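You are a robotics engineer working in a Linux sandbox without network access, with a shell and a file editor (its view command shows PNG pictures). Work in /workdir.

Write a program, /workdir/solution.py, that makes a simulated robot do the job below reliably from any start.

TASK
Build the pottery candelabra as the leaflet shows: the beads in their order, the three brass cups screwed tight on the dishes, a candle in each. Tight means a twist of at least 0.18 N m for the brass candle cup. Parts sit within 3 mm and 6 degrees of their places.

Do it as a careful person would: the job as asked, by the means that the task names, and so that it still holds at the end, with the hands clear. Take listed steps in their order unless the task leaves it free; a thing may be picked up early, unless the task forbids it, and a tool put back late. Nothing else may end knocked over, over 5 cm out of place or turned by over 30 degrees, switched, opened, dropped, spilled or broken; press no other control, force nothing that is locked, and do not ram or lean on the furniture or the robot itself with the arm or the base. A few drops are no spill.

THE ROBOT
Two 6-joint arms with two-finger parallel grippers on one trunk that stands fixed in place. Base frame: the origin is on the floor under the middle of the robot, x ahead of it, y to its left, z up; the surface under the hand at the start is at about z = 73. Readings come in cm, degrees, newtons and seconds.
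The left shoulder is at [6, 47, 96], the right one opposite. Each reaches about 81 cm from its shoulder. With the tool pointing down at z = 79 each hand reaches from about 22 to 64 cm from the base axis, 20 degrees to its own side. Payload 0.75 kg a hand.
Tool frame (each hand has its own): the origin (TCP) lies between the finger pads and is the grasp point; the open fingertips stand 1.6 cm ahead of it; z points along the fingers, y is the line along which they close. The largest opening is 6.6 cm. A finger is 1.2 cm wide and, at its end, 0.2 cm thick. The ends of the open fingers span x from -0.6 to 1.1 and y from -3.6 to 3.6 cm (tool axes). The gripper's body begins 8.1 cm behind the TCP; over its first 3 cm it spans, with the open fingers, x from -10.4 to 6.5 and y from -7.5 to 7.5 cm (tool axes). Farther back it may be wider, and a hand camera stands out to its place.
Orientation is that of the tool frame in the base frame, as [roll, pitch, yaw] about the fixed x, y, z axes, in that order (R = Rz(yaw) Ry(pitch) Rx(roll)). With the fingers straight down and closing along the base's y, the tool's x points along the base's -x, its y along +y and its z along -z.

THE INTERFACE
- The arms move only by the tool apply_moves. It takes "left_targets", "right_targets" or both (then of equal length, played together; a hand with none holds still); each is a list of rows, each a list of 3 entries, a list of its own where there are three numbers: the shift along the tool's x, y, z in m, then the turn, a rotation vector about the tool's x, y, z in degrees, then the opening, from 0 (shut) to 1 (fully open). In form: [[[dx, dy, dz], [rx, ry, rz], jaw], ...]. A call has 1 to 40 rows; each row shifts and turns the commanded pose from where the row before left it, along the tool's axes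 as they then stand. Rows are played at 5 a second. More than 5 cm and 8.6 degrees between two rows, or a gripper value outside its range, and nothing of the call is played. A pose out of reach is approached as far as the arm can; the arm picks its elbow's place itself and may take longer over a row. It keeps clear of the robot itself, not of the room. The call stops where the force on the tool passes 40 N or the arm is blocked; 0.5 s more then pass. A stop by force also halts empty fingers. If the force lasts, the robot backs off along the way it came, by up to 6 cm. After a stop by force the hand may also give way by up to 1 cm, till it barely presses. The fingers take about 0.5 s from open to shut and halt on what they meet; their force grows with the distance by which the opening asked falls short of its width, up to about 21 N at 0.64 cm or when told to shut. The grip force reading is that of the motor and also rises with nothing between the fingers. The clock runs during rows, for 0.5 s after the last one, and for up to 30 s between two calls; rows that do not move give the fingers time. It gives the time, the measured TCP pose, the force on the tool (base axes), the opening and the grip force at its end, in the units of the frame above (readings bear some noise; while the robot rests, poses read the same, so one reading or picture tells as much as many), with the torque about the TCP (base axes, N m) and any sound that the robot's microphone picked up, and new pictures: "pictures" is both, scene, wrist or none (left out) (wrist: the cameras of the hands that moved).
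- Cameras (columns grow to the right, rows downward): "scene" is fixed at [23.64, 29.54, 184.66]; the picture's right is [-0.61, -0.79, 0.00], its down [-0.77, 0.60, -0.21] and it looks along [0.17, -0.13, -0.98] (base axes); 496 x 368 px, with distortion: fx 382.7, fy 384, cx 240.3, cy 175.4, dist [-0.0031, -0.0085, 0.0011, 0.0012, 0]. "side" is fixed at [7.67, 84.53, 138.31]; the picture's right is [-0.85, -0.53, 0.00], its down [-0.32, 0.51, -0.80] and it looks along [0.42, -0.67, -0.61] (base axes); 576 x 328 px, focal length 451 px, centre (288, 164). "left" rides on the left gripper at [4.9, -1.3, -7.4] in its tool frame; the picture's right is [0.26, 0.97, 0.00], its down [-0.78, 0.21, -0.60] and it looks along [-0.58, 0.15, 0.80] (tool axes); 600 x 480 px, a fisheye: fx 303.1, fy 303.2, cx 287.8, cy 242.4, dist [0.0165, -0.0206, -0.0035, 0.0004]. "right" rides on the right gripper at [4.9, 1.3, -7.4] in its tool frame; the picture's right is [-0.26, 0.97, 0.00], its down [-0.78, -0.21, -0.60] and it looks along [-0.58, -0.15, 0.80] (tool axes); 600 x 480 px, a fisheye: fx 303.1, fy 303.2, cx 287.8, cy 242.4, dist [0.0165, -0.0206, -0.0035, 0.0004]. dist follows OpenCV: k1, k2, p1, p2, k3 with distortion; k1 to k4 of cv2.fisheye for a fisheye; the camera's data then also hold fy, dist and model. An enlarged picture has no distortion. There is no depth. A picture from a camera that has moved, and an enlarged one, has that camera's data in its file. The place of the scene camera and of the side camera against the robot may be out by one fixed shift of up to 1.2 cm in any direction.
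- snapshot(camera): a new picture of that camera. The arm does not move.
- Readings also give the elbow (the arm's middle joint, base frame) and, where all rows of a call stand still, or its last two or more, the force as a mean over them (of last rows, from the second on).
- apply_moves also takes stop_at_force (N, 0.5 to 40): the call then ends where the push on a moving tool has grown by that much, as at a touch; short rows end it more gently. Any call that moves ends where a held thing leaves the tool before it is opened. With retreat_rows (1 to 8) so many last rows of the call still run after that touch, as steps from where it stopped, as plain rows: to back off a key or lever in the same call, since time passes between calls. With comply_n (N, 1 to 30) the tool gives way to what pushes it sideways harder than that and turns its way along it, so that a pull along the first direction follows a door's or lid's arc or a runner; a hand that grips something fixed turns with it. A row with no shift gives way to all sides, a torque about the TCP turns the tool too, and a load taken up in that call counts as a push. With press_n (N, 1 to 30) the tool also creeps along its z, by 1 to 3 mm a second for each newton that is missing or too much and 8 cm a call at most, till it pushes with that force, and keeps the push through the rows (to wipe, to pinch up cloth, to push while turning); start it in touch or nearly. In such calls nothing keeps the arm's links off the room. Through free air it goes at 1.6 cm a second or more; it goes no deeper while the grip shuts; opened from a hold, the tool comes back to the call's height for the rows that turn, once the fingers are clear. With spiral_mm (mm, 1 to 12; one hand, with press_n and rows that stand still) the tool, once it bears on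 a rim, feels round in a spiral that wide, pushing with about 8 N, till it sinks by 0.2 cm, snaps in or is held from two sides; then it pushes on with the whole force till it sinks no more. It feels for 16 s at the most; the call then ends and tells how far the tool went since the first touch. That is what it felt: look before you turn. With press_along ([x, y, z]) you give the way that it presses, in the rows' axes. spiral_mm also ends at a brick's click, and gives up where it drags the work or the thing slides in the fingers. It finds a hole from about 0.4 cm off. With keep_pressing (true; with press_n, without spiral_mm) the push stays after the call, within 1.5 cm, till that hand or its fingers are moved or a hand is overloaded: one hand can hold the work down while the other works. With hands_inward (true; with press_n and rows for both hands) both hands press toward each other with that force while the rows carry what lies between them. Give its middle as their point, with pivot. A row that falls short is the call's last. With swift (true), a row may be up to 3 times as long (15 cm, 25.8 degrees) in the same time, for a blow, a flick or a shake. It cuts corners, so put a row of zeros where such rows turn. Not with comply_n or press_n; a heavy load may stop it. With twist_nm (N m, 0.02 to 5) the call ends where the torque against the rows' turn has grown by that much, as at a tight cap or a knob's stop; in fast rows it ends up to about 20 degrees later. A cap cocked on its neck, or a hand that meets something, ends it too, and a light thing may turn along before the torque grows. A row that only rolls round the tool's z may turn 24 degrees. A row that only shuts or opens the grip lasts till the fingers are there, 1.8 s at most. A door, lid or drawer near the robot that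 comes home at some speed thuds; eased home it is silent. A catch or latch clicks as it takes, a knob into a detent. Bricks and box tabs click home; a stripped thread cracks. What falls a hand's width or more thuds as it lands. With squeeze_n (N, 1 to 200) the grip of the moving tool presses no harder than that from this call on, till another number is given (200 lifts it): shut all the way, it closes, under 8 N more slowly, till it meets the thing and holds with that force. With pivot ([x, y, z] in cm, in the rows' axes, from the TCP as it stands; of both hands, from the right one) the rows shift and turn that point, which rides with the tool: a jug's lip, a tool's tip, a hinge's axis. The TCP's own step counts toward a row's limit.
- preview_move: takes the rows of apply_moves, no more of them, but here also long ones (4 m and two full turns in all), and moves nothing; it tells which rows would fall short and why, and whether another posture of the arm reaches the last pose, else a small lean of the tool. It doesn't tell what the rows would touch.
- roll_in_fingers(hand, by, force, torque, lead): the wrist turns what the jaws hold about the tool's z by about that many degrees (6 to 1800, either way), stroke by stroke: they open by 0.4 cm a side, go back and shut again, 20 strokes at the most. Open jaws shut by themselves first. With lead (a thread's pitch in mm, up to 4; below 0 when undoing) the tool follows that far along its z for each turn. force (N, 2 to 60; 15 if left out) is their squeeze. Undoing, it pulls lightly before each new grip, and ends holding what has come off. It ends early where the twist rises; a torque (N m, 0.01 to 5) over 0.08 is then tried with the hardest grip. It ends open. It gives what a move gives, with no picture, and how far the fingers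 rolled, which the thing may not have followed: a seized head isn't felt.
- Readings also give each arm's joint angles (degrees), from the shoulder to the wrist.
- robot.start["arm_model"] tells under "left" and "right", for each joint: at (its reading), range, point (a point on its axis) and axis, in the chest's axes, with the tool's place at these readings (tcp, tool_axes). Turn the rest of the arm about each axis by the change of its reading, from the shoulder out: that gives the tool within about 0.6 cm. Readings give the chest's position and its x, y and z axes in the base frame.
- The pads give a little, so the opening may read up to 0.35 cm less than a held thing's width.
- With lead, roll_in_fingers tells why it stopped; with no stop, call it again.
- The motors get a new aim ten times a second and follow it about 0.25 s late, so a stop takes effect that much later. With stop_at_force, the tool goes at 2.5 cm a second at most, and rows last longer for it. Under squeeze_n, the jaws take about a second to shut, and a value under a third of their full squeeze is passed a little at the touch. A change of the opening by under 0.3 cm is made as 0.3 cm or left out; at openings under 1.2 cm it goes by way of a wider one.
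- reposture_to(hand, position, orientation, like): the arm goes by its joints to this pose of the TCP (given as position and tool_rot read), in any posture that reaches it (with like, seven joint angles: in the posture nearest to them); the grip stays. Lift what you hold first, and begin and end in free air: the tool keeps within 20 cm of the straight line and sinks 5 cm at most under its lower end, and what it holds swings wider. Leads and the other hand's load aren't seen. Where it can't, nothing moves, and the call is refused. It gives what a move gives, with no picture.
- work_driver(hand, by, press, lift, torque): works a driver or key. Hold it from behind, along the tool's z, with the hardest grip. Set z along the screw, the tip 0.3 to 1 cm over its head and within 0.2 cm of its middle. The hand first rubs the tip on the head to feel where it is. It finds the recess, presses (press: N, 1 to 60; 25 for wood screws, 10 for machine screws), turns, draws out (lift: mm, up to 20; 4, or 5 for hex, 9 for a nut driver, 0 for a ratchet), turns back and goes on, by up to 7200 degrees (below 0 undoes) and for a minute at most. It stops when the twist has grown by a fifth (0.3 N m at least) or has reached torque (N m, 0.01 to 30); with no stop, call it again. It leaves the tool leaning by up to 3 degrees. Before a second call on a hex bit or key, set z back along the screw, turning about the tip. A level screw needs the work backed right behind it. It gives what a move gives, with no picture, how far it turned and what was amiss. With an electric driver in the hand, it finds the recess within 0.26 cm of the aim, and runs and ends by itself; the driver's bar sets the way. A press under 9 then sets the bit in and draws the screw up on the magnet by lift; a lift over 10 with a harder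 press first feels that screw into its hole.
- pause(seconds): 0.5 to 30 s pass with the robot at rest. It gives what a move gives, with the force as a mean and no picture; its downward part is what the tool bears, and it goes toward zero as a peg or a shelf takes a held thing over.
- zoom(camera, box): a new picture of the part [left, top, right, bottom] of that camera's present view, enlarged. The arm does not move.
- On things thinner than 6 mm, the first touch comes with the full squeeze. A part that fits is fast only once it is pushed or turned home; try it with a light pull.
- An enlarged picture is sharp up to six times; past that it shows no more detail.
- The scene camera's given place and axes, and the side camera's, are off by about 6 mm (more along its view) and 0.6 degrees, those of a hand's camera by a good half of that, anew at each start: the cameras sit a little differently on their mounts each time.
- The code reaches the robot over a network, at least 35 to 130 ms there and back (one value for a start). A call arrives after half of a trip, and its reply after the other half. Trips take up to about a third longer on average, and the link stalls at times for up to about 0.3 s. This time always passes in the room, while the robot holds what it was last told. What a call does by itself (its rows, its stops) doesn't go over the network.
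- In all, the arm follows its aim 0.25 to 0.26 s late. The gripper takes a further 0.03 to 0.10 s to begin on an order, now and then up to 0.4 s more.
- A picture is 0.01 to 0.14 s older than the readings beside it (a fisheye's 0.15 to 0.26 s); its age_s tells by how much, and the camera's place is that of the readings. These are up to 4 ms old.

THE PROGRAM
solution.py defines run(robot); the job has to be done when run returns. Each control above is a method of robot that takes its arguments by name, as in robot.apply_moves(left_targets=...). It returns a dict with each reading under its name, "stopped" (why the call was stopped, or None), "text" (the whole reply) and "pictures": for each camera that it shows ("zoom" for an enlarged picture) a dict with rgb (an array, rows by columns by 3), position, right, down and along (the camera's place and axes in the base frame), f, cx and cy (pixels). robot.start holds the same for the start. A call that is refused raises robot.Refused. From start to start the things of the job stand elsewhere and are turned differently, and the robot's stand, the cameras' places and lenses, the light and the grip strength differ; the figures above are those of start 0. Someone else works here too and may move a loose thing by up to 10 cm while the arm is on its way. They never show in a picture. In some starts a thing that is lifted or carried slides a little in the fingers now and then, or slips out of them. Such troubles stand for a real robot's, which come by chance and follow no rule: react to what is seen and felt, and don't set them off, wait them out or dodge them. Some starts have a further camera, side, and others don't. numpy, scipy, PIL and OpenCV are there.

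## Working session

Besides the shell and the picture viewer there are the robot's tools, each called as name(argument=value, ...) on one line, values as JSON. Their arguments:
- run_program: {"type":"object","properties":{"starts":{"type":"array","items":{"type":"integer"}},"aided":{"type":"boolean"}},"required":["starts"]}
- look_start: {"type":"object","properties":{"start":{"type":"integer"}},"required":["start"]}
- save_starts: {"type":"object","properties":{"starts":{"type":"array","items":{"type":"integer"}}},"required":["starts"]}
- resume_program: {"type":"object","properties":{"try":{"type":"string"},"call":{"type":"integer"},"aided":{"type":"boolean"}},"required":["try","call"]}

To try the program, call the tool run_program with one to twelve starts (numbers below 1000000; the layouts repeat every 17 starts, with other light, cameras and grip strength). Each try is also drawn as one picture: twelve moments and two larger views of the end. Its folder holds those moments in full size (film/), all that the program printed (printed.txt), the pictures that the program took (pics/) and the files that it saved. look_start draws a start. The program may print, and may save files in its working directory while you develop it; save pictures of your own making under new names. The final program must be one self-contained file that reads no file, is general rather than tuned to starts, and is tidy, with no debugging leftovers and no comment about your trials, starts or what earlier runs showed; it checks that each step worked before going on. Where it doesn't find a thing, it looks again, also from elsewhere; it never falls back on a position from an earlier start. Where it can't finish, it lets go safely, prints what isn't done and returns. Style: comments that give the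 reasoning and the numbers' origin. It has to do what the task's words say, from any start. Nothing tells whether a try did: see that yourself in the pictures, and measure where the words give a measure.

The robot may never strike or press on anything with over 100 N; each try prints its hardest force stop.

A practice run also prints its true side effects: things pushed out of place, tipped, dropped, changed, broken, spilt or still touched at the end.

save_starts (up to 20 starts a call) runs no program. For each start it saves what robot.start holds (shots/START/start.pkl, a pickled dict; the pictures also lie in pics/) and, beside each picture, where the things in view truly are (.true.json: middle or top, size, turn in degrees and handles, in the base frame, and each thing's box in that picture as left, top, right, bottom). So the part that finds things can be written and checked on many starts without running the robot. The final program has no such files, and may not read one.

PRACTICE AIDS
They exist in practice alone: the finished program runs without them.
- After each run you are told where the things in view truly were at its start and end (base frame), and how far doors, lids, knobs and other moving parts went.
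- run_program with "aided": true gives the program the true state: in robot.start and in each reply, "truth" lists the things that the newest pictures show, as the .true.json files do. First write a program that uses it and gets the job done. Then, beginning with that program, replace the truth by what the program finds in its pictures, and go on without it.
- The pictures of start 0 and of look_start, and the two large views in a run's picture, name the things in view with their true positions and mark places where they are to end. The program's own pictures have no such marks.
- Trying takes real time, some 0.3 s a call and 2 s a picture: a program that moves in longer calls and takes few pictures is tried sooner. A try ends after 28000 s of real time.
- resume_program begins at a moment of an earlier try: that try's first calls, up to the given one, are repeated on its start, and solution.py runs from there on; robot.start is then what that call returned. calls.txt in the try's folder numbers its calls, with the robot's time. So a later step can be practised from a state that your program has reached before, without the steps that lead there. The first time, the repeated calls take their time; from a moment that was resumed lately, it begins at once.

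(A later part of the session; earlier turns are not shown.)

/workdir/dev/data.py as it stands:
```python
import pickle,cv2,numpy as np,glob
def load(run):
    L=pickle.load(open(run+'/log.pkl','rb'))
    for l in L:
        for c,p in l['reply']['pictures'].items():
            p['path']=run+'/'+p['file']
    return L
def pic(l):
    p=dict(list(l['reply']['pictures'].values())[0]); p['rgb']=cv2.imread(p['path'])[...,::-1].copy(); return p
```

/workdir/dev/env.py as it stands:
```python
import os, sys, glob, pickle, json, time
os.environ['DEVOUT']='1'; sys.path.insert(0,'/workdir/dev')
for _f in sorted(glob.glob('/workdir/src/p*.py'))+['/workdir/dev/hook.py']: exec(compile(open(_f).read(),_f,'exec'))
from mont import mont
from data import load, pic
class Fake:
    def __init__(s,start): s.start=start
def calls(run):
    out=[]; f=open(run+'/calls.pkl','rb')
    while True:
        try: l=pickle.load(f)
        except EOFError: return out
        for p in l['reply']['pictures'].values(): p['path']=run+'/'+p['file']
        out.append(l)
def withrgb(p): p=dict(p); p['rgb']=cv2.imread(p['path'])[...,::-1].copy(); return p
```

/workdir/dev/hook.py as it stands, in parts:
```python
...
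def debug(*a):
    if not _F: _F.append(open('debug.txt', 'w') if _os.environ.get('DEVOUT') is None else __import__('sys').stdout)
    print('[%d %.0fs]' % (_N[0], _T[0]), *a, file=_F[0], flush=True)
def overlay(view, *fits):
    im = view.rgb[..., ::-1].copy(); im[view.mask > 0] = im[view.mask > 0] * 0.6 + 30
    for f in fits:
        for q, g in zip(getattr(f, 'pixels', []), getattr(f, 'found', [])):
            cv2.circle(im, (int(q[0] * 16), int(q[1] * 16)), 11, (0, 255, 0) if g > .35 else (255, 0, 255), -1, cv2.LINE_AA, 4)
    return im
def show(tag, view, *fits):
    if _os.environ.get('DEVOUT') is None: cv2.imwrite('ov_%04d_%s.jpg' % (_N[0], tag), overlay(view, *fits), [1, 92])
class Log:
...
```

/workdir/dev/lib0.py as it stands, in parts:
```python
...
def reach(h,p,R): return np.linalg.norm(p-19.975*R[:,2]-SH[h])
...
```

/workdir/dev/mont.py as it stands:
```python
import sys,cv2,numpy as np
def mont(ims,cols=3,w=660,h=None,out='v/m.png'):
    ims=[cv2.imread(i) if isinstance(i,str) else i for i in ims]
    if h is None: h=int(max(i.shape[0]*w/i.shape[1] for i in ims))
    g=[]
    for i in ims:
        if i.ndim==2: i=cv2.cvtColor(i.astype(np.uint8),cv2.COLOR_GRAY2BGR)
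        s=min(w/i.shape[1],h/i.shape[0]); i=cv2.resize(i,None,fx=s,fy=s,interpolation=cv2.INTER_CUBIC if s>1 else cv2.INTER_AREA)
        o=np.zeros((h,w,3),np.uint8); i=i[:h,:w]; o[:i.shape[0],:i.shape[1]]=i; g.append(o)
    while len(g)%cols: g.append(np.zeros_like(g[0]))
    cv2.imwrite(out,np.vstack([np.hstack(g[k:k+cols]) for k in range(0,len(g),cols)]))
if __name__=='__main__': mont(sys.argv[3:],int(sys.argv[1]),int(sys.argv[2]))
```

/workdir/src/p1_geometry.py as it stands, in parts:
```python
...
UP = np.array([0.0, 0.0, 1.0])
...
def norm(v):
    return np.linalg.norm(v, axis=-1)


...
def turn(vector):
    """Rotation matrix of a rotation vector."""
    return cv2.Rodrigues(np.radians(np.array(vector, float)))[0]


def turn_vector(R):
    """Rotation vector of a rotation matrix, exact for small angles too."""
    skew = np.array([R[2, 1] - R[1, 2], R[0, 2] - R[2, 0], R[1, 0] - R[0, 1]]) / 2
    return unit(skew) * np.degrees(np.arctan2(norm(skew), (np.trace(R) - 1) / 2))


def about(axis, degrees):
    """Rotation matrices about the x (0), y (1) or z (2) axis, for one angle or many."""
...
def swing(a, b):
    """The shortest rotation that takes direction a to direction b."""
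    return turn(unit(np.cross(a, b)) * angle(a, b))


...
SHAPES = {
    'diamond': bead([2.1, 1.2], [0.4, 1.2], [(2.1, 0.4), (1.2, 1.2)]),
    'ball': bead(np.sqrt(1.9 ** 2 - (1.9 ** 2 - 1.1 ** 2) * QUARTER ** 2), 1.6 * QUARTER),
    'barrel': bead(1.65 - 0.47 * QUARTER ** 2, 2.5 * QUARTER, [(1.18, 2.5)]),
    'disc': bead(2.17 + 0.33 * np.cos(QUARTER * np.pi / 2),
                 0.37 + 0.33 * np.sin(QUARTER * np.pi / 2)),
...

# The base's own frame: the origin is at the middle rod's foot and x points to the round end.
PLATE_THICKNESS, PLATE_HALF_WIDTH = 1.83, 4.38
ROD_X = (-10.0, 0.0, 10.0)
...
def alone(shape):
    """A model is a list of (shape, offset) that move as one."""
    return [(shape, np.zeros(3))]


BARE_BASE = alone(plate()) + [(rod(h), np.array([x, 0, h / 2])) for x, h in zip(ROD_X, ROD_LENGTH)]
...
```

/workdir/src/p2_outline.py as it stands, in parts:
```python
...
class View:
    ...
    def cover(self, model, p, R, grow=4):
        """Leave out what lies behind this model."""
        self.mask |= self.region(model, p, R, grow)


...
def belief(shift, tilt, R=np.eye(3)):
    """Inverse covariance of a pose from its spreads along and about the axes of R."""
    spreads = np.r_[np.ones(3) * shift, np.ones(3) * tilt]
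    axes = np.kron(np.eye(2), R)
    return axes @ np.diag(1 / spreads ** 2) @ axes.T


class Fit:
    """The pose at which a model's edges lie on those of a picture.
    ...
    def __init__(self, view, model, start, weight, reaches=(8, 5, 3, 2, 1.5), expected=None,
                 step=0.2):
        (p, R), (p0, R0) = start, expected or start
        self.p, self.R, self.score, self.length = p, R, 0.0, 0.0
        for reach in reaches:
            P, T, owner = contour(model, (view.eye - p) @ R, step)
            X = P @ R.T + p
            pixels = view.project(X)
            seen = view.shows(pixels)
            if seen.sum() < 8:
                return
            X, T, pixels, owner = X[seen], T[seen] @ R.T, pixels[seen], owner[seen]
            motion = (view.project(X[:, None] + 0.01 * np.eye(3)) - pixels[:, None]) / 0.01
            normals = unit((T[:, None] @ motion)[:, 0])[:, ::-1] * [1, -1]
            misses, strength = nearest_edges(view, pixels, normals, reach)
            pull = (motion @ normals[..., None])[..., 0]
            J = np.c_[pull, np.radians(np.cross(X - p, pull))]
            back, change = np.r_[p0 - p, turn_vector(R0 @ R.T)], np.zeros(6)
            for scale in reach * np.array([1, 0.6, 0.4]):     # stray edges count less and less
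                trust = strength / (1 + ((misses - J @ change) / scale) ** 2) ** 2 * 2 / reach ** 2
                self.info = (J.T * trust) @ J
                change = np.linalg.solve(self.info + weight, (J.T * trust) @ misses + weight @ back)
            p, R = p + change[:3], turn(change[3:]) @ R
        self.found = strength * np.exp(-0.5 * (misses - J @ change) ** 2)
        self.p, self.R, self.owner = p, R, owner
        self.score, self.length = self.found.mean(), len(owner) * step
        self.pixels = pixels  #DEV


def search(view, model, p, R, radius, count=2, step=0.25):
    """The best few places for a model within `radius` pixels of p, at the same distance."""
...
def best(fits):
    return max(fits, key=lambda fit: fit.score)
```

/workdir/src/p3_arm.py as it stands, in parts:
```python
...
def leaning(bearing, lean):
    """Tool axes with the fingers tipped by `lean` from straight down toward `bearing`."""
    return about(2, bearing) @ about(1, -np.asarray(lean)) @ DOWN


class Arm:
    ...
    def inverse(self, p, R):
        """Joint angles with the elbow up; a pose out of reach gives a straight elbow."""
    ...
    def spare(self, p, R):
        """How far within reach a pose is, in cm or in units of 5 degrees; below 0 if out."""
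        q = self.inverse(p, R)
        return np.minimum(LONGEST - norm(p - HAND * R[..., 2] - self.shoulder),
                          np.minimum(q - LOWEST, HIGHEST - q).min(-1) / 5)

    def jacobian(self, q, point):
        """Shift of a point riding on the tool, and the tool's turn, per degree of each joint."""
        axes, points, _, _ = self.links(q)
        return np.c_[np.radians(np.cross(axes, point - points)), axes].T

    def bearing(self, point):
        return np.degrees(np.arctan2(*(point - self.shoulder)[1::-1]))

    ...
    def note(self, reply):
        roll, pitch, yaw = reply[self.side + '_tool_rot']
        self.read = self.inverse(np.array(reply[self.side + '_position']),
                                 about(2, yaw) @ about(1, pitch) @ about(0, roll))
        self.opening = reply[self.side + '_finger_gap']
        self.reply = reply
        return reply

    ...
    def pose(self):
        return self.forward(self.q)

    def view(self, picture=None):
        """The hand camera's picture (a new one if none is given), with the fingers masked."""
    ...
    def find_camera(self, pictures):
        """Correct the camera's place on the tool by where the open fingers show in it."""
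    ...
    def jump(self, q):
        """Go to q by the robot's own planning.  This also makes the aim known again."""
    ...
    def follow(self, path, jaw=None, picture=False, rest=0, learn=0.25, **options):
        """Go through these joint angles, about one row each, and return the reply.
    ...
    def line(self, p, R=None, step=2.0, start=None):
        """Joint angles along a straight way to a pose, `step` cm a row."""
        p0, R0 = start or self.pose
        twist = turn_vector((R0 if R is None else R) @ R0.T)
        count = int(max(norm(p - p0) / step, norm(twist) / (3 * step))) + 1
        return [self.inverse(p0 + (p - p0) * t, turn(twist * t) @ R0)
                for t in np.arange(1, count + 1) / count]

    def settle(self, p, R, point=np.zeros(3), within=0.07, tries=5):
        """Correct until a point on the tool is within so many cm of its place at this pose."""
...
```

```bash
cd /workdir; python3 - <<'E'
s=open('src/p2_outline.py').read()
s=s.replace("""                trust = strength / (1 + ((misses - J @ change) / scale) ** 2) ** 2 * 2 / reach ** 2
""","""                trust = strength / (1 + ((misses - J @ change) / scale) ** 2) ** 2 * worth
""").replace("""            for scale in reach""","""            # An edge errs alike over some 2 cm of its length, by about a third of the reach.
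            worth = step / 2 / (reach / 3) ** 2
            for scale in reach""")
open('src/p2_outline.py','w').write(s)
E
cat > src/p4_base.py <<'E'
# ------------------------------------------------------------------ the base, and arm calibration

class Base:
    """The candelabra as built so far, and a Kalman filter on its pose and both arms' zeros.

    The arms are a few degrees off their readings, mostly through wrong joint zeros.  Each
    sighting of the base from another posture tells more of these.
    """
    ZERO_SPREAD = [1.5, 1.0, 1.0, 4.0, 1.5, 3.0]
    PLAY = np.array([0.07, 0.07, 0.1, 0.2, 0.2, 0.2])     # gear play, which no reading shows

    def __init__(self, arms, p, R):
        self.arms, self.p, self.R = arms, p, R
        self.stacks = [[], [], []]                        # the kinds on each rod, from below
        self.covariance = np.diag(np.r_[self.ZERO_SPREAD * 2, np.zeros(6)] ** 2)
        self.loosen([2.0, 2.0, 0.5, 3.0, 3.0, 3.0])

    def loosen(self, spread):
        """Allow for the base having moved by about so much."""
        self.covariance[12:, 12:] += np.diag(np.square(spread))

    def seat(self, index, kind, level=None):
        """Height over the plate of the middle of a part that sits at this level of a stack."""
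        below = self.stacks[index][:level]
        return sum(RISE[k] for k in below) + SHAPES[kind].half

    def model(self):
        return BARE_BASE + [(SHAPES[kind], np.array([ROD_X[i], 0, self.seat(i, kind, level)]))
                            for i, stack in enumerate(self.stacks)
                            for level, kind in enumerate(stack)]

    def sight(self, arm, view):
        """Fit the base in a hand's view and learn from it.

        Returns the base's pose as this arm sees it right now, play included, or None.
        """
        slot = 6 * self.arms.index(arm)
        J = arm.jacobian(arm.q, self.p)
        C = np.zeros((6, 18))
        C[:, slot:slot + 6], C[:, 12:] = -J, np.eye(6)
        S = C @ self.covariance @ C.T + (J * self.PLAY ** 2) @ J.T + np.diag([0.03] * 3 + [0.1] * 3) ** 2
        weight, model, expected = np.linalg.inv(S), self.model(), (self.p, self.R)
        doubt = np.sqrt(np.linalg.eigvalsh(S[:3, :3])[-1])
        fit = Fit(view, model, expected, weight, (8, 5, 3, 2, 1.5, 1.5))
        if doubt > 0.25 or fit.score < 0.5:
            # Too unsure for a fit from one start: search the picture at several tilts.
            spreads, ways = np.linalg.eigh(S[3:, 3:])
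            tilts = [0 * UP] + [sign * np.sqrt(s) * way for s, way in zip(spreads, ways.T)
                                for sign in (1, -1) if s > 1.5 ** 2]
            radius = 20 + 3 * doubt * view.focal[0] / norm(self.p - view.eye)
            starts = [(p, turn(tilt) @ self.R) for tilt in tilts
                      for p in search(view, model, self.p, turn(tilt) @ self.R, radius, 1, 0.5)]
            rough = best(Fit(view, model, start, weight, (14, 10, 8, 6, 4, 3, 2), expected, 0.5)
                         for start in starts)
            fit = best([fit, Fit(view, model, (rough.p, rough.R), weight, (4, 3, 2, 1.5, 1.5),
                                 expected)])
        surprise = np.r_[fit.p - self.p, turn_vector(fit.R @ self.R.T)]
        debug('sight', arm.side, 'score %.2f len %.0f doubt %.2f' % (fit.score, fit.length, doubt), surprise)  #DEV
        show('base', view, fit)  #DEV
        self.fit = fit  #DEV
        if fit.score < 0.5 or fit.length < 15:
            return None
        gain = self.covariance @ C.T @ weight
        change = gain @ surprise
        self.covariance -= gain @ (S - np.linalg.inv(weight + fit.info)) @ gain.T
        self.covariance[:12, :12] += np.eye(12) * 0.02 ** 2   # keeps the filter from setting hard
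        seen_from, was = arm.pose, (fit.p, fit.R)
        for i, each in enumerate(self.arms):
            each.zero = each.zero + change[6 * i:6 * i + 6]
        self.p, self.R = self.p + change[12:15], turn(change[15:]) @ self.R
        shift = arm.pose[1] @ seen_from[1].T
        return arm.pose[0] + shift @ (was[0] - seen_from[0]), shift @ was[1]


E
python3 - <<'E'
s=open('/workdir/src/p1_geometry.py').read()
s=s.replace("# The base's own frame","""# How much higher the next part's foot sits than this one's: cups and candles sit in a hollow.
RISE = {kind: 2 * shape.half for kind, shape in SHAPES.items()} | {'dish': 0.54, 'cup': 1.08}

# The base's own frame""")
open('/workdir/src/p1_geometry.py','w').write(s)
E
cat > dev/t13.py <<'E'
exec(open('dev/env.py').read())
rng=np.random.default_rng(1); ims=[]
for run in sorted(glob.glob('runs/007_*')):
    L=load(run); t=[l for l in L if l['tag']=='full'][0]['reply']['truth'][0]
    st=pickle.load(open('shots/%s/start.pkl'%run.split('start')[1],'rb')); arms=[Arm(Fake(st),h) for h in ('left','right')]
    for a in arms: a.find_camera([st['pictures'][a.side]])
    B=Base(arms,np.array(t['centre'][:2]+[75.5])+np.r_[rng.normal(0,1.5,2),0],about(2,t['yaw']+rng.normal(0,2)))
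    T=time.time()
    for a in arms:
        for l in [l for l in L if l['tag']=='rand' and l['hand']==a.side][:14]:
            a.note(l['reply']); v=a.view(pic(l)); r=B.sight(a,v)
            if B.fit.score<.7: ims.append(overlay(v,B.fit))
    print(run,B.p,t['centre'],turn_vector(B.R@about(2,-t['yaw'])),[a.zero for a in arms],time.time()-T)
mont(ims[:9],3,600)
E
python3 dev/t13.py | cut -c8- | grep -v camera
```

```text
sight left score 0.90 len 93 doubt 3.12 [-0.11 -2.1   0.58  1.56 -3.74 -2.49]
sight left score 0.89 len 82 doubt 0.56 [ 0.69  0.69 -0.25  1.47 -0.82  1.46]
sight left score 0.89 len 122 doubt 0.34 [ 0.15  0.02  0.09 -0.14 -0.18  0.12]
sight left score 0.89 len 131 doubt 0.21 [ 0.11 -0.04  0.18 -0.04 -0.28 -0.24]
sight left score 0.88 len 122 doubt 0.24 [-0.11 -0.07  0.02 -0.08  0.15 -0.02]
sight left score 0.88 len 113 doubt 0.22 [ 0.15 -0.06  0.11 -0.07 -0.2  -0.05]
sight left score 0.90 len 106 doubt 0.20 [-0.02 -0.04 -0.04 -0.12  0.1   0.32]
sight left score 0.94 len 77 doubt 0.21 [-0.04 -0.07  0.12 -0.11  0.14 -0.21]
sight left score 0.91 len 122 doubt 0.19 [ 0.05 -0.05  0.06 -0.13 -0.19 -0.01]
sight left score 0.89 len 92 doubt 0.20 [ 0.01 -0.01 -0.05  0.1  -0.   -0.08]
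sight left score 0.89 len 125 doubt 0.19 [ 0.08 -0.07  0.04 -0.09 -0.13  0.03]
sight left score 0.83 len 81 doubt 0.19 [ 0.03  0.    0.03  0.1  -0.17 -0.24]
sight left score 0.91 len 124 doubt 0.22 [-0.07  0.02 -0.02  0.16 -0.2  -0.43]
sight left score 0.92 len 107 doubt 0.20 [-0.    0.   -0.04  0.01  0.02  0.02]
sight right score 0.86 len 129 doubt 2.10 [ 0.78  0.9   0.93  1.54  0.22 -0.32]
sight right score 0.89 len 116 doubt 0.29 [-0.14  0.   -0.05 -0.11  0.35  0.26]
sight right score 0.89 len 107 doubt 0.25 [ 0.19  0.08  0.05  0.12 -0.13 -0.11]
sight right score 0.89 len 92 doubt 0.23 [-0.    0.01  0.03  0.01  0.03  0.07]
sight right score 0.75 len 96 doubt 0.23 [ 0.1   0.01 -0.07  0.1  -0.01 -0.1 ]
sight right score 0.78 len 116 doubt 0.23 [-0.06  0.12  0.06  0.18 -0.    0.09]
sight right score 0.87 len 110 doubt 0.20 [ 0.06 -0.08 -0.02 -0.02  0.06 -0.08]
sight right score 0.88 len 79 doubt 0.21 [ 0.01 -0.04 -0.03 -0.03  0.01  0.08]
sight right score 0.88 len 136 doubt 0.24 [ 0.1   0.02  0.03 -0.05 -0.14  0.13]
sight right score 0.82 len 109 doubt 0.22 [ 0.01 -0.04 -0.08 -0.08  0.05  0.11]
sight right score 0.74 len 85 doubt 0.21 [-0.02  0.11  0.02  0.18  0.03 -0.03]
sight right score 0.87 len 123 doubt 0.21 [ 0.13 -0.09  0.02  0.18  0.11 -0.44]
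sight right score 0.86 len 129 doubt 0.23 [ 0.02 -0.02  0.   -0.08 -0.06  0.09]
sight right score 0.87 len 110 doubt 0.21 [-0.11  0.02  0.07  0.09  0.15  0.08]
7_start1 [49.74  1.5  75.6 ] [49.8, 1.6, 80.3] [ 0.14 -0.18  0.16] [array([-2.1 , -0.11,  0.07,  5.2 ,  1.33, -2.45]), array([ 0.51,  0.37,  0.06, -2.12,  0.57,  0.85])] 3.105384349822998
sight left score 0.86 len 136 doubt 2.77 [ 2.1  -1.32  0.17  0.53 -1.45 -2.8 ]
sight left score 0.87 len 106 doubt 0.56 [-0.39 -0.44  0.13 -0.87  0.82 -0.61]
sight left score 0.89 len 76 doubt 0.34 [ 0.08 -0.13  0.06 -0.12 -0.02 -0.12]
sight left score 0.95 len 76 doubt 0.23 [ 0.09  0.12  0.    0.22 -0.12 -0.12]
sight left score 0.92 len 132 doubt 0.24 [-0.11  0.03 -0.09 -0.02  0.19 -0.  ]
sight left score 0.88 len 127 doubt 0.22 [-0.06 -0.04 -0.03 -0.06  0.1  -0.14]
sight left score 0.92 len 122 doubt 0.21 [-0.07  0.03 -0.01 -0.01  0.29  0.28]
sight left score 0.83 len 125 doubt 0.19 [-0.03 -0.09  0.09 -0.18  0.02  0.  ]
sight left score 0.89 len 116 doubt 0.19 [ 0.06 -0.09  0.05 -0.16 -0.14  0.01]
sight left score 0.85 len 121 doubt 0.20 [ 0.02  0.01 -0.03  0.06 -0.02  0.06]
sight left score 0.92 len 136 doubt 0.20 [-0.01  0.14  0.04  0.02  0.18 -0.31]
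sight left score 0.93 len 70 doubt 0.18 [-0.    0.05  0.06  0.12 -0.02  0.06]
sight left score 0.85 len 119 doubt 0.19 [ 0.05 -0.02  0.   -0.03 -0.04  0.07]
sight left score 0.83 len 133 doubt 0.19 [-0.05 -0.04  0.01 -0.12  0.05  0.04]
sight right score 0.87 len 135 doubt 2.84 [ 1.   -0.99 -1.63 -4.48 -3.94  2.9 ]
sight right score 0.88 len 136 doubt 0.28 [-0.08  0.23 -0.04  0.06 -0.01  0.37]
sight right score 0.91 len 126 doubt 0.27 [-0.09  0.1  -0.04 -0.04  0.21  0.17]
sight right score 0.89 len 121 doubt 0.24 [-0.2   0.07 -0.04 -0.1   0.23  0.19]
sight right score 0.88 len 136 doubt 0.23 [ 0.28  0.1   0.11  0.18 -0.25 -0.22]
sight right score 0.84 len 97 doubt 0.22 [-0.16  0.   -0.13 -0.14  0.14  0.24]
sight right score 0.87 len 108 doubt 0.23 [-0.09 -0.09 -0.21 -0.29  0.14  0.12]
sight right score 0.83 len 87 doubt 0.21 [ 0.24 -0.12  0.03 -0.15 -0.3  -0.26]
sight right score 0.87 len 136 doubt 0.22 [-0.06  0.09  0.01  0.06 -0.1   0.14]
sight right score 0.89 len 123 doubt 0.23 [ 0.18 -0.03 -0.05 -0.08 -0.19 -0.15]
sight right score 0.88 len 126 doubt 0.21 [-0.24  0.17  0.01  0.12  0.24  0.17]
sight right score 0.88 len 96 doubt 0.21 [ 0.19 -0.1   0.01 -0.08 -0.18 -0.23]
sight right score 0.80 len 127 doubt 0.23 [ 0.18 -0.39 -0.23 -0.48 -0.02 -0.47]
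sight right score 0.88 len 95 doubt 0.20 [-0.22  0.25  0.07  0.16  0.19  0.27]
7_start14 [41.81 15.13 75.83] [41.1, 14.6, 80.2] [-0.07 -1.59  0.43] [array([-0.28, -0.38,  0.45, -1.77, -0.7 ,  3.54]), array([-1.62, -0.96, -0.2 ,  5.69, -0.88, -0.68])] 3.161799430847168
sight left score 0.86 len 90 doubt 3.03 [ 1.05 -0.72  0.31  0.07  0.3  -2.07]
sight left score 0.86 len 95 doubt 0.52 [-0.13 -0.03  0.18  0.08  0.12 -0.06]
sight left score 0.88 len 124 doubt 0.33 [-0.06  0.19 -0.03  0.16  0.02  0.14]
sight left score 0.88 len 128 doubt 0.22 [ 0.06  0.11  0.04  0.09 -0.17 -0.02]
sight left score 0.88 len 118 doubt 0.24 [-0.1   0.11 -0.09  0.09  0.15  0.08]
sight left score 0.88 len 132 doubt 0.22 [ 0.03  0.06 -0.03  0.09 -0.03  0.05]
sight left score 0.86 len 102 doubt 0.20 [-0.01  0.06 -0.02  0.07 -0.03  0.08]
sight left score 0.90 len 69 doubt 0.20 [-0.08 -0.12  0.09 -0.21  0.17 -0.2 ]
sight left score 0.90 len 109 doubt 0.19 [-0.08 -0.04  0.02 -0.1   0.13 -0.04]
sight left score 0.90 len 99 doubt 0.19 [ 0.04  0.02  0.01  0.03 -0.09 -0.04]
sight left score 0.81 len 97 doubt 0.18 [ 0.06 -0.07  0.08 -0.08 -0.15 -0.06]
sight left score 0.94 len 60 doubt 0.19 [ 0.01 -0.06  0.01 -0.09 -0.02 -0.08]
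sight left score 0.91 len 100 doubt 0.19 [ 0.02 -0.05  0.12 -0.12  0.01 -0.16]
sight left score 0.90 len 121 doubt 0.22 [-0.08 -0.09  0.03 -0.17  0.14 -0.  ]
sight right score 0.91 len 124 doubt 2.75 [ 0.5  -0.09  0.   -2.33 -3.52  3.04]
sight right score 0.89 len 116 doubt 0.27 [ 0.02 -0.06  0.06 -0.07  0.03 -0.34]
sight right score 0.89 len 104 doubt 0.23 [ 0.03  0.06  0.13  0.18 -0.06  0.1 ]
sight right score 0.90 len 135 doubt 0.21 [ 0.08  0.03  0.1  -0.01 -0.07  0.03]
sight right score 0.90 len 133 doubt 0.27 [ 0.12  0.02 -0.02 -0.04 -0.1  -0.02]
sight right score 0.86 len 102 doubt 0.19 [ 0.01  0.07  0.02  0.08 -0.01  0.1 ]
sight right score 0.89 len 96 doubt 0.23 [ 0.06  0.06  0.06  0.07 -0.11 -0.03]
sight right score 0.90 len 106 doubt 0.23 [ 0.   -0.01 -0.04 -0.03  0.02  0.02]
sight right score 0.86 len 125 doubt 0.20 [-0.16 -0.02  0.07 -0.04  0.21  0.01]
sight right score 0.86 len 71 doubt 0.19 [-0.01 -0.05  0.1  -0.14 -0.   -0.05]
sight right score 0.86 len 106 doubt 0.18 [-0.05 -0.   -0.05 -0.02  0.07  0.07]
sight right score 0.90 len 105 doubt 0.21 [-0.03 -0.03  0.04 -0.    0.1  -0.12]
sight right score 0.91 len 98 doubt 0.20 [-0.03  0.02 -0.06 -0.04  0.    0.  ]
sight right score 0.91 len 100 doubt 0.22 [-0.02 -0.03 -0.07 -0.03  0.03 -0.05]
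7_start16 [44.07  0.74 75.64] [43.5, 0.7, 80.3] [-0.01 -0.15 -0.53] [array([ 0.2 ,  0.63, -0.22, -0.92, -0.82,  1.47]), array([-1.66, -0.14, -0.06,  3.98, -0.14,  0.32])] 3.5049610137939453Traceback (most recent call last):
  File "/workdir/dev/t13.py", line 14, in <module>
    mont(ims[:9],3,600)
    ~~~~^^^^^^^^^^^^^^^
  File "/workdir/dev/mont.py", line 4, in mont
    if h is None: h=int(max(i.shape[0]*w/i.shape[1] for i in ims))
                        ~~~^^^^^^^^^^^^^^^^^^^^^^^^^^^^^^^^^^^^^^
ValueError: max() iterable argument is empty
```

View /workdir/v/m.png

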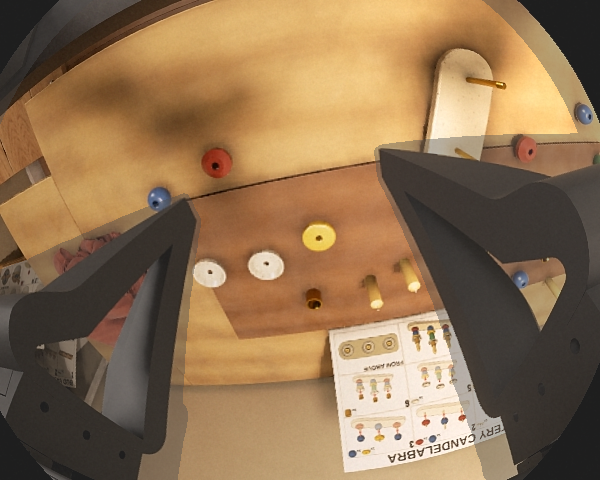

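```bash
cd /workdir; cat > dev/exp_common.py <<'E'
NAMES={'diamond':'diamond','ball':'ball','barrel':'barrel','disc':'disc','dish':'drip','candle':'beeswax'}
def lean_for(arm,p,lo=0,spare=.8):
    for l in range(lo,60):
        if arm.spare(p,leaning(arm.bearing(p),l))>spare: return l
def park(arm):
    p=np.array([11,-arm.sign*20,103.]); arm.jump(arm.inverse(p,leaning(arm.bearing(p),0)))
def travel(arm,p,R,high=94,**k):
    p0,R0=arm.pose; way=[]
    if p0[2]<high: way+=arm.line(np.r_[p0[:2],high],R0,3)
    way+=[arm.inverse(np.r_[p[:2],max(p[2],high)],R)]
    if p[2]<high: way+=arm.line(p,R,3,start=(np.r_[p[:2],high],R))
    return arm.follow(way,**k)
def calibrate(arm,base):
    pics=[]; c=base.p+3*UP
    for lean,roll in ((0,0),(5,70),(30,20),(5,-70),(20,-20)):
        while True:
            R=leaning(arm.bearing(c),lean)@about(2,roll); p=c-R@(np.array([4.9,0,-7.4])+25*np.array([-np.sin(.22),0,np.cos(.22)]))
            if arm.spare(p,R)>.3 or lean>60: break
            lean+=2
        if lean>60: continue
        r=arm.follow([arm.inverse(p,R)],picture=True); P=r['pictures'][arm.side]
        if not pics: arm.find_camera([P,arm.robot.start['pictures'][arm.side]])
        pics.append(P); base.sight(arm,arm.view(P))
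def setup(robot,sides=('left','right')):
    arms=[Arm(robot,h) for h in ('left','right')]
    for a in arms: park(a)
    T=robot.snapshot(camera='scene')['truth']; b=T[0]
    base=Base(arms,np.array(b['centre'][:2]+[75.5]),about(2,b['yaw']))
    for a in arms:
        if a.side in sides: calibrate(a,base); park(a)
    return arms,base,T
def pick(arm,kind,p,lean,grip=(.3,0,1.0),up=0,bearing=None):
    sh=SHAPES[kind]; R=leaning(arm.bearing(p) if bearing is None else bearing,lean); grip=np.array(grip)
    jaw=min(1,(2*sh.radius+2.4)/6.6)
    r=travel(arm,p+up*UP-R@grip-R[:,2]*6+UP,R,jaw=jaw,picture=True); v=arm.view(r['pictures'][arm.side])
    f=best(Fit(v,alone(sh),(q,np.eye(3)),belief([1.5,1.5,.3],2),(8,5,3,2,1.5,1.5),(p,np.eye(3)),.1) for q in search(v,alone(sh),p,np.eye(3),70,3))
    debug('part',kind,'%.2f'%f.score,f.p-p,turn_vector(f.R)); show('part',v,f)
    goal=f.p+up*UP-R@grip
    arm.follow(arm.line(goal-R[:,2]*3,R)); arm.follow(arm.line(goal,R,1,start=(goal-R[:,2]*3,R)),learn=0)
    tp,tR=arm.pose; held=(tR.T@(f.p-tp),tR.T@f.R); debug('at grasp',tp-goal)
    r=arm.follow([],jaw=0,rest=3); debug('gap',arm.opening,r[arm.side+'_grasp_force'],arm.pose[0]-tp)
    r=arm.follow(arm.line(arm.pose[0]+5*UP),picture=True)
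    return inhand(arm,kind,held,arm.view(r['pictures'][arm.side]))
def inhand(arm,kind,held,v):
    tp,tR=arm.pose; st=(tp+tR@(held[0]*[1,0,1]),tR@held[1])
    f=Fit(v,alone(SHAPES[kind]),st,belief([.3,.05,.3],[2,5,2],tR),(10,8,5,3,2,1.5,1.5),step=.1); new=(tR.T@(f.p-tp),tR.T@f.R)
    debug('inhand','%.2f'%f.score,new[0],new[0]-held[0],turn_vector(swing(held[1][:,2],new[1][:,2])),'gap',arm.opening); show('hand',v,f)
    return new
def tool_for(held,p,axis,bearing,lean):
    R=leaning(bearing,lean); R=swing(R@held[1][:,2],axis)@R
    return p-R@held[0],R
def align(arm,base,i,kind,held,lean,top=None,bearing=None):
    sh=SHAPES[kind]; top=ROD_LENGTH[i] if top is None else top
    at=lambda B,z:B[0]+B[1]@[ROD_X[i],0,z+sh.half]
    B=(base.p,base.R); b=arm.bearing(at(B,0)) if bearing is None else bearing
    p,R=tool_for(held,at(B,top+3),B[1][:,2],b,lean)
    r=travel(arm,p-R[:,0]*0-R[:,2]*2,R,high=max(94,p[2]),picture=True)
    for z in (1.2,.35):
        v=arm.view(r['pictures'][arm.side]); held=inhand(arm,kind,held,v); tp,tR=arm.pose; v.cover(alone(sh),tp+tR@held[0],tR@held[1])
        B=base.sight(arm,v) or B
        p,R=tool_for(held,at(B,top+z),B[1][:,2],b,lean)
        r=arm.follow(arm.line(p,R,1),picture=z>1)
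    arm.settle(p,R,held[0]-held[1][:,2]*sh.half)
    def where():
        tp,tR=arm.pose; return B[1].T@(tp+tR@(held[0]-held[1][:,2]*sh.half)-B[0])-[ROD_X[i],0,top]
    return held,(lambda z:tool_for(held,at(B,top+z),B[1][:,2],b,lean)),where
def thread(arm,base,i,kind,held,lean,drop=.3):
    held,pose_at,where=align(arm,base,i,kind,held,lean); sh=SHAPES[kind]; end=base.seat(i,kind)-sh.half+drop-ROD_LENGTH[i]
    debug('above',where())
    r=arm.follow(arm.line(*pose_at(max(end,-.8)),.4),learn=0,picture=True); debug('entered',where(),r[arm.side+'_wrist_force'])
    inhand(arm,kind,held,arm.view(r['pictures'][arm.side]))
    if end<-.8: r=arm.follow(arm.line(*pose_at(end),1),learn=0); debug('down',where(),end,r[arm.side+'_wrist_force'])
    arm.follow([],jaw=min(1,(2*sh.radius+1.2)/6.6),rest=2); base.stacks[i].append(kind)
    p,R=arm.pose; r=arm.follow(arm.line(p-R[:,2]*4+UP*2)+arm.line(np.r_[(p-R[:,2]*7)[:2],93],R,start=(p-R[:,2]*4+UP*2,R)),picture=True); base.sight(arm,arm.view(r['pictures'][arm.side]))
E
cat > dev/e7.py <<'E'
def run(robot):
    robot=Log(robot); arms,base,T=setup(robot); used=set()
    i=int(np.argmin([norm(base.p+base.R@[x,0,0]-arms[0].shoulder) for x in ROD_X]))
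    for kind in ('diamond','ball','disc','dish'):
        c=[(norm(np.array(t['centre'])-a.shoulder)+(a.side=='right')*8,k,n) for k,t in enumerate(T) if NAMES[kind] in t['name'] and t['tilt']%180<5 for n,a in enumerate(arms)]
        _,k,n=min(c); arm=arms[n]; p=np.array(T[k]['centre'])
        lean=max(lean_for(arm,p,20),lean_for(arm,base.p+base.R@[ROD_X[i],0,12],20)); debug('=====',kind,arm.side,lean,p)
        held=pick(arm,kind,p,lean,(.3,0,{'disc':1.2,'dish':1.1}.get(kind,.9)),{'dish':.25}.get(kind,0))
        thread(arm,base,i,kind,held,lean); park(arm)
    for x in range(3):
        for y in range(3): robot.zoom(camera='scene',box=[x*158,y*117,x*158+180,y*117+134])
    _pickle.dump((i,base.p,base.R,base.covariance,[(a.zero,a.eye,a.axes,a.lag) for a in arms]),open('state.pkl','wb'))
E
cat src/p*.py dev/hook.py dev/exp_common.py dev/e7.py > solution.py; python3 -c "import solution"
```

```text
(no output)
```

run_program(starts=[9,6], aided=true)

```text
start 9: the program crashed; ended at 35 s after 15 calls; force stops 0; side effects: none; picture: runs/010_start9/film.png
truly, at the start (base frame, cm): candelabra base middle [34.5, 5.7, 79.9], turned -100.0 degrees; diamond bead middle [43.2, 28.1, 75.1], turned -88.0 degrees; ball bead middle [39.6, -20.2, 75.5], turned -87.0 degrees; disc bead middle [60.1, 45.6, 74.4], turned 112.0 degrees; drip dish middle [49.6, -28.6, 74.5], turned -1.0 degrees; beeswax candle middle [63.2, 15.0, 77.3], turned -134.0 degrees; ball bead middle [35.5, 30.5, 74.6], turned 39.0 degrees; disc bead middle [58.1, 4.5, 74.6], turned -94.0 degrees; barrel bead middle [46.0, 36.3, 76.4], turned 90.0 degrees; drip dish middle [58.5, -39.9, 73.6], turned 73.0 degrees; beeswax candle middle [58.7, 18.0, 77.3], turned 63.0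 degrees; diamond bead middle [41.8, -13.8, 75.1], turned -33.0 degrees; ball bead middle [52.9, 17.7, 75.5], turned 67.0 degrees; disc bead middle [37.8, -28.5, 74.3], turned -112.0 degrees; drip dish middle [70.1, 40.0, 74.5], turned -168.0 degrees; beeswax candle middle [53.1, 41.0, 77.3], turned -136.0 degrees
truly, at the end (base frame, cm): candelabra base middle [34.5, 5.7, 79.9], turned -100.0 degrees; diamond bead middle [43.2, 28.1, 75.1], turned -88.0 degrees; ball bead middle [39.6, -20.2, 75.5], turned -87.0 degrees; disc bead middle [60.1, 45.6, 74.4], turned 112.0 degrees; drip dish middle [49.6, -28.6, 74.5], turned -1.0 degrees; beeswax candle middle [63.2, 15.0, 77.3], turned -134.0 degrees; ball bead middle [35.5, 30.5, 74.6], turned 39.0 degrees; disc bead middle [58.1, 4.5, 74.6], turned -94.0 degrees; barrel bead middle [46.0, 36.3, 76.4], turned 90.0 degrees; drip dish middle [58.5, -39.9, 73.6], turned 73.0 degrees; beeswax candle middle [58.7, 18.0, 77.3], turned 63.0 degrees; diamond bead middle [41.8, -13.8, 75.1], turned -33.0 degrees; ball bead middle [52.9, 17.7, 75.5], turned 67.0 degrees; disc bead middle [37.8, -28.5, 74.3], turned -112.0 degrees; drip dish middle [70.1, 40.0, 74.5], turned -168.0 degrees; beeswax candle middle [53.1, 41.0, 77.3], turned -136.0 degrees
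Traceback (most recent call last):
  File "solution.py", line 799, in run
    lean=max(lean_for(arm,p,20),lean_for(arm,base.p+base.R@[ROD_X[i],0,12],20)); debug('=====',kind,arm.side,lean,p)
TypeError: '>' not supported between instances of 'int' and 'NoneType'

start 6: the program crashed; ended at 37 s after 15 calls; force stops 0; side effects: none; picture: runs/010_start6/film.png
truly, at the start (base frame, cm): candelabra base middle [48.0, 10.0, 80.3], turned -90.0 degrees; diamond bead middle [37.8, 14.7, 74.6], turned -64.0 degrees; ball bead middle [28.9, -7.5, 74.6], turned -29.0 degrees; disc bead middle [50.8, 39.6, 74.6], turned -2.0 degrees; drip dish middle [49.4, -14.1, 74.5], turned -67.0 degrees; beeswax candle middle [55.5, 19.1, 77.3], turned -119.0 degrees; ball bead middle [30.6, 35.0, 74.6], turned -105.0 degrees; disc bead middle [61.4, 11.1, 74.6], turned 110.0 degrees; barrel bead middle [39.3, 45.6, 76.4], turned 92.0 degrees; drip dish middle [60.6, -26.6, 74.5], turned 83.0 degrees; beeswax candle middle [69.8, 13.0, 77.3], turned -110.0 degrees; diamond bead middle [32.0, -22.6, 74.2], turned -180.0 degrees; ball bead middle [62.4, 20.2, 75.5], turned -46.0 degrees; disc bead middle [57.9, -36.4, 73.7], turned 134.0 degrees; drip dish middle [65.6, 47.6, 74.5], turned -48.0 degrees; beeswax candle middle [58.9, 36.9, 77.3], turned 73.0 degrees
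truly, at the end (base frame, cm): candelabra base middle [48.0, 10.0, 80.3], turned -90.0 degrees; diamond bead middle [37.8, 14.7, 74.6], turned -64.0 degrees; ball bead middle [28.9, -7.5, 74.6], turned -29.0 degrees; disc bead middle [50.8, 39.6, 74.6], turned -2.0 degrees; drip dish middle [49.4, -14.1, 74.5], turned -67.0 degrees; beeswax candle middle [55.5, 19.1, 77.3], turned -119.0 degrees; ball bead middle [30.6, 35.0, 74.6], turned -105.0 degrees; disc bead middle [61.4, 11.1, 74.6], turned 110.0 degrees; barrel bead middle [39.3, 45.6, 76.4], turned 92.0 degrees; drip dish middle [60.6, -26.6, 74.5], turned 83.0 degrees; beeswax candle middle [69.8, 13.0, 77.3], turned -110.0 degrees; diamond bead middle [32.0, -22.6, 74.2], turned -180.0 degrees; ball bead middle [62.4, 20.2, 75.5], turned -46.0 degrees; disc bead middle [57.9, -36.4, 73.7], turned 134.0 degrees; drip dish middle [65.6, 47.6, 74.5], turned -48.0 degrees; beeswax candle middle [58.9, 36.9, 77.3], turned 73.0 degrees
Traceback (most recent call last):
  File "solution.py", line 799, in run
    lean=max(lean_for(arm,p,20),lean_for(arm,base.p+base.R@[ROD_X[i],0,12],20)); debug('=====',kind,arm.side,lean,p)
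TypeError: '>' not supported between instances of 'NoneType' and 'NoneType'
```

```bash
cd /workdir; cat >> dev/exp_common.py <<'E'
def bearing_for(arm,p,lean):
    for d in sorted(range(-120,121,10),key=abs):
        b=arm.bearing(p)+d
        if min(arm.spare(p+z*UP,leaning(b,lean)) for z in (0,6,12))>1: return b
    return arm.bearing(p)
E
sed -i 's/R=leaning(arm.bearing(p) if bearing is None/R=leaning(bearing_for(arm,p,lean) if bearing is None/; s/b=arm.bearing(at(B,0)) if/b=bearing_for(arm,at(B,0),lean) if/; s/if arm.spare(p,leaning(arm.bearing(p),l))>spare: return l/if LONGEST-norm(p-HAND*leaning(arm.bearing(p),l)[:,2]-arm.shoulder)>spare: return l/' dev/exp_common.py; cat src/p*.py dev/hook.py dev/exp_common.py dev/e7.py > solution.py; cat runs/010_start9/debug.txt
```

```text
[4 5s] camera left [-0.03  0.04  0.22] [ 0.05 -0.02 -0.01] [np.float64(0.97), np.float64(0.98)]
[4 5s] sight left score 0.89 len 125 doubt 3.65 [ 1.4   2.24 -0.08  5.31 -4.46 -4.73]
[5 9s] sight left score 0.92 len 98 doubt 0.25 [-0.25  0.35 -0.28  0.53  0.29  0.17]
[6 11s] sight left score 0.87 len 120 doubt 0.62 [ 0.33 -0.05 -0.6   0.25 -0.41  0.36]
[7 15s] sight left score 0.89 len 134 doubt 0.21 [ 0.14  0.14 -0.04  0.14 -0.18  0.52]
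[8 17s] sight left score 0.89 len 128 doubt 0.22 [ 0.07  0.01 -0.02  0.   -0.13 -0.08]
[10 21s] camera right [ 0.39  0.07 -0.39] [ 0.01  0.02 -0.08] [np.float64(0.98), np.float64(0.98)]
[10 21s] sight right score 0.90 len 119 doubt 3.23 [-0.3   1.32 -0.27 -0.02 -0.54  3.28]
[11 25s] sight right score 0.91 len 137 doubt 0.24 [ 0.12 -0.1   0.02  0.26 -0.27 -0.41]
[12 27s] sight right score 0.87 len 126 doubt 0.30 [ 0.02  0.1  -0.21 -0.01 -0.3   0.58]
[13 31s] sight right score 0.87 len 125 doubt 0.20 [-0.16 -0.18 -0.04 -0.39  0.25 -0.01]
[14 33s] sight right score 0.94 len 110 doubt 0.22 [-0.07 -0.   -0.01 -0.07  0.08 -0.03]
```

run_program(starts=[9,6], aided=true)

```text
start 9: the program ran to its end; ended at 143 s after 87 calls; force stops 0; side effects: none; picture: runs/011_start9/film.png
truly, at the start (base frame, cm): candelabra base middle [34.5, 5.7, 79.9], turned -100.0 degrees; diamond bead middle [43.2, 28.1, 75.1], turned -88.0 degrees; ball bead middle [39.6, -20.2, 75.5], turned -87.0 degrees; disc bead middle [60.1, 45.6, 74.4], turned 112.0 degrees; drip dish middle [49.6, -28.6, 74.5], turned -1.0 degrees; beeswax candle middle [63.2, 15.0, 77.3], turned -134.0 degrees; ball bead middle [35.5, 30.5, 74.6], turned 39.0 degrees; disc bead middle [58.1, 4.5, 74.6], turned -94.0 degrees; barrel bead middle [46.0, 36.3, 76.4], turned 90.0 degrees; drip dish middle [58.5, -39.9, 73.6], turned 73.0 degrees; beeswax candle middle [58.7, 18.0, 77.3], turned 63.0 degrees; diamond bead middle [41.8, -13.8, 75.1], turned -33.0 degrees; ball bead middle [52.9, 17.7, 75.5], turned 67.0 degrees; disc bead middle [37.8, -28.5, 74.3], turned -112.0 degrees; drip dish middle [70.1, 40.0, 74.5], turned -168.0 degrees; beeswax candle middle [53.1, 41.0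, 77.3], turned -136.0 degrees
truly, at the end (base frame, cm): candelabra base middle [34.2, 5.8, 79.9], turned -100.0 degrees; diamond bead middle [36.3, 15.6, 76.9], turned -96.0 degrees; ball bead middle [39.6, -20.2, 75.5], turned -87.0 degrees; disc bead middle [60.1, 45.6, 74.4], turned 112.0 degrees; drip dish middle [39.0, 15.4, 78.7], turned 81.0 degrees; beeswax candle middle [63.2, 15.0, 77.3], turned -134.0 degrees; ball bead middle [35.9, 15.6, 79.6], turned 55.0 degrees; disc bead middle [45.8, 7.6, 74.6], turned -54.0 degrees; barrel bead middle [46.0, 36.3, 76.4], turned 90.0 degrees; drip dish middle [58.5, -39.9, 73.6], turned 73.0 degrees; beeswax candle middle [58.7, 18.0, 77.3], turned 63.0 degrees; diamond bead middle [41.8, -13.8, 75.1], turned -33.0 degrees; ball bead middle [52.9, 17.7, 75.5], turned 67.0 degrees; disc bead middle [37.8, -28.5, 74.3], turned -112.0 degrees; drip dish middle [70.1, 40.0, 74.5], turned -168.0 degrees; beeswax candle middle [53.1, 41.0, 77.3], turned -136.0 degrees

start 6: the program crashed; ended at 37 s after 15 calls; force stops 0; side effects: none; picture: runs/011_start6/film.png
truly, at the start (base frame, cm): candelabra base middle [48.0, 10.0, 80.3], turned -90.0 degrees; diamond bead middle [37.8, 14.7, 74.6], turned -64.0 degrees; ball bead middle [28.9, -7.5, 74.6], turned -29.0 degrees; disc bead middle [50.8, 39.6, 74.6], turned -2.0 degrees; drip dish middle [49.4, -14.1, 74.5], turned -67.0 degrees; beeswax candle middle [55.5, 19.1, 77.3], turned -119.0 degrees; ball bead middle [30.6, 35.0, 74.6], turned -105.0 degrees; disc bead middle [61.4, 11.1, 74.6], turned 110.0 degrees; barrel bead middle [39.3, 45.6, 76.4], turned 92.0 degrees; drip dish middle [60.6, -26.6, 74.5], turned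 83.0 degrees; beeswax candle middle [69.8, 13.0, 77.3], turned -110.0 degrees; diamond bead middle [32.0, -22.6, 74.2], turned -180.0 degrees; ball bead middle [62.4, 20.2, 75.5], turned -46.0 degrees; disc bead middle [57.9, -36.4, 73.7], turned 134.0 degrees; drip dish middle [65.6, 47.6, 74.5], turned -48.0 degrees; beeswax candle middle [58.9, 36.9, 77.3], turned 73.0 degrees
truly, at the end (base frame, cm): candelabra base middle [48.0, 10.0, 80.3], turned -90.0 degrees; diamond bead middle [37.8, 14.7, 74.6], turned -64.0 degrees; ball bead middle [28.9, -7.5, 74.6], turned -29.0 degrees; disc bead middle [50.8, 39.6, 74.6], turned -2.0 degrees; drip dish middle [49.4, -14.1, 74.5], turned -67.0 degrees; beeswax candle middle [55.5, 19.1, 77.3], turned -119.0 degrees; ball bead middle [30.6, 35.0, 74.6], turned -105.0 degrees; disc bead middle [61.4, 11.1, 74.6], turned 110.0 degrees; barrel bead middle [39.3, 45.6, 76.4], turned 92.0 degrees; drip dish middle [60.6, -26.6, 74.5], turned 83.0 degrees; beeswax candle middle [69.8, 13.0, 77.3], turned -110.0 degrees; diamond bead middle [32.0, -22.6, 74.2], turned -180.0 degrees; ball bead middle [62.4, 20.2, 75.5], turned -46.0 degrees; disc bead middle [57.9, -36.4, 73.7], turned 134.0 degrees; drip dish middle [65.6, 47.6, 74.5], turned -48.0 degrees; beeswax candle middle [58.9, 36.9, 77.3], turned 73.0 degrees
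Traceback (most recent call last):
  File "solution.py", line 804, in run
    lean=max(lean_for(arm,p,20),lean_for(arm,base.p+base.R@[ROD_X[i],0,12],20)); debug('=====',kind,arm.side,lean,p)
TypeError: '>' not supported between instances of 'NoneType' and 'int'
```

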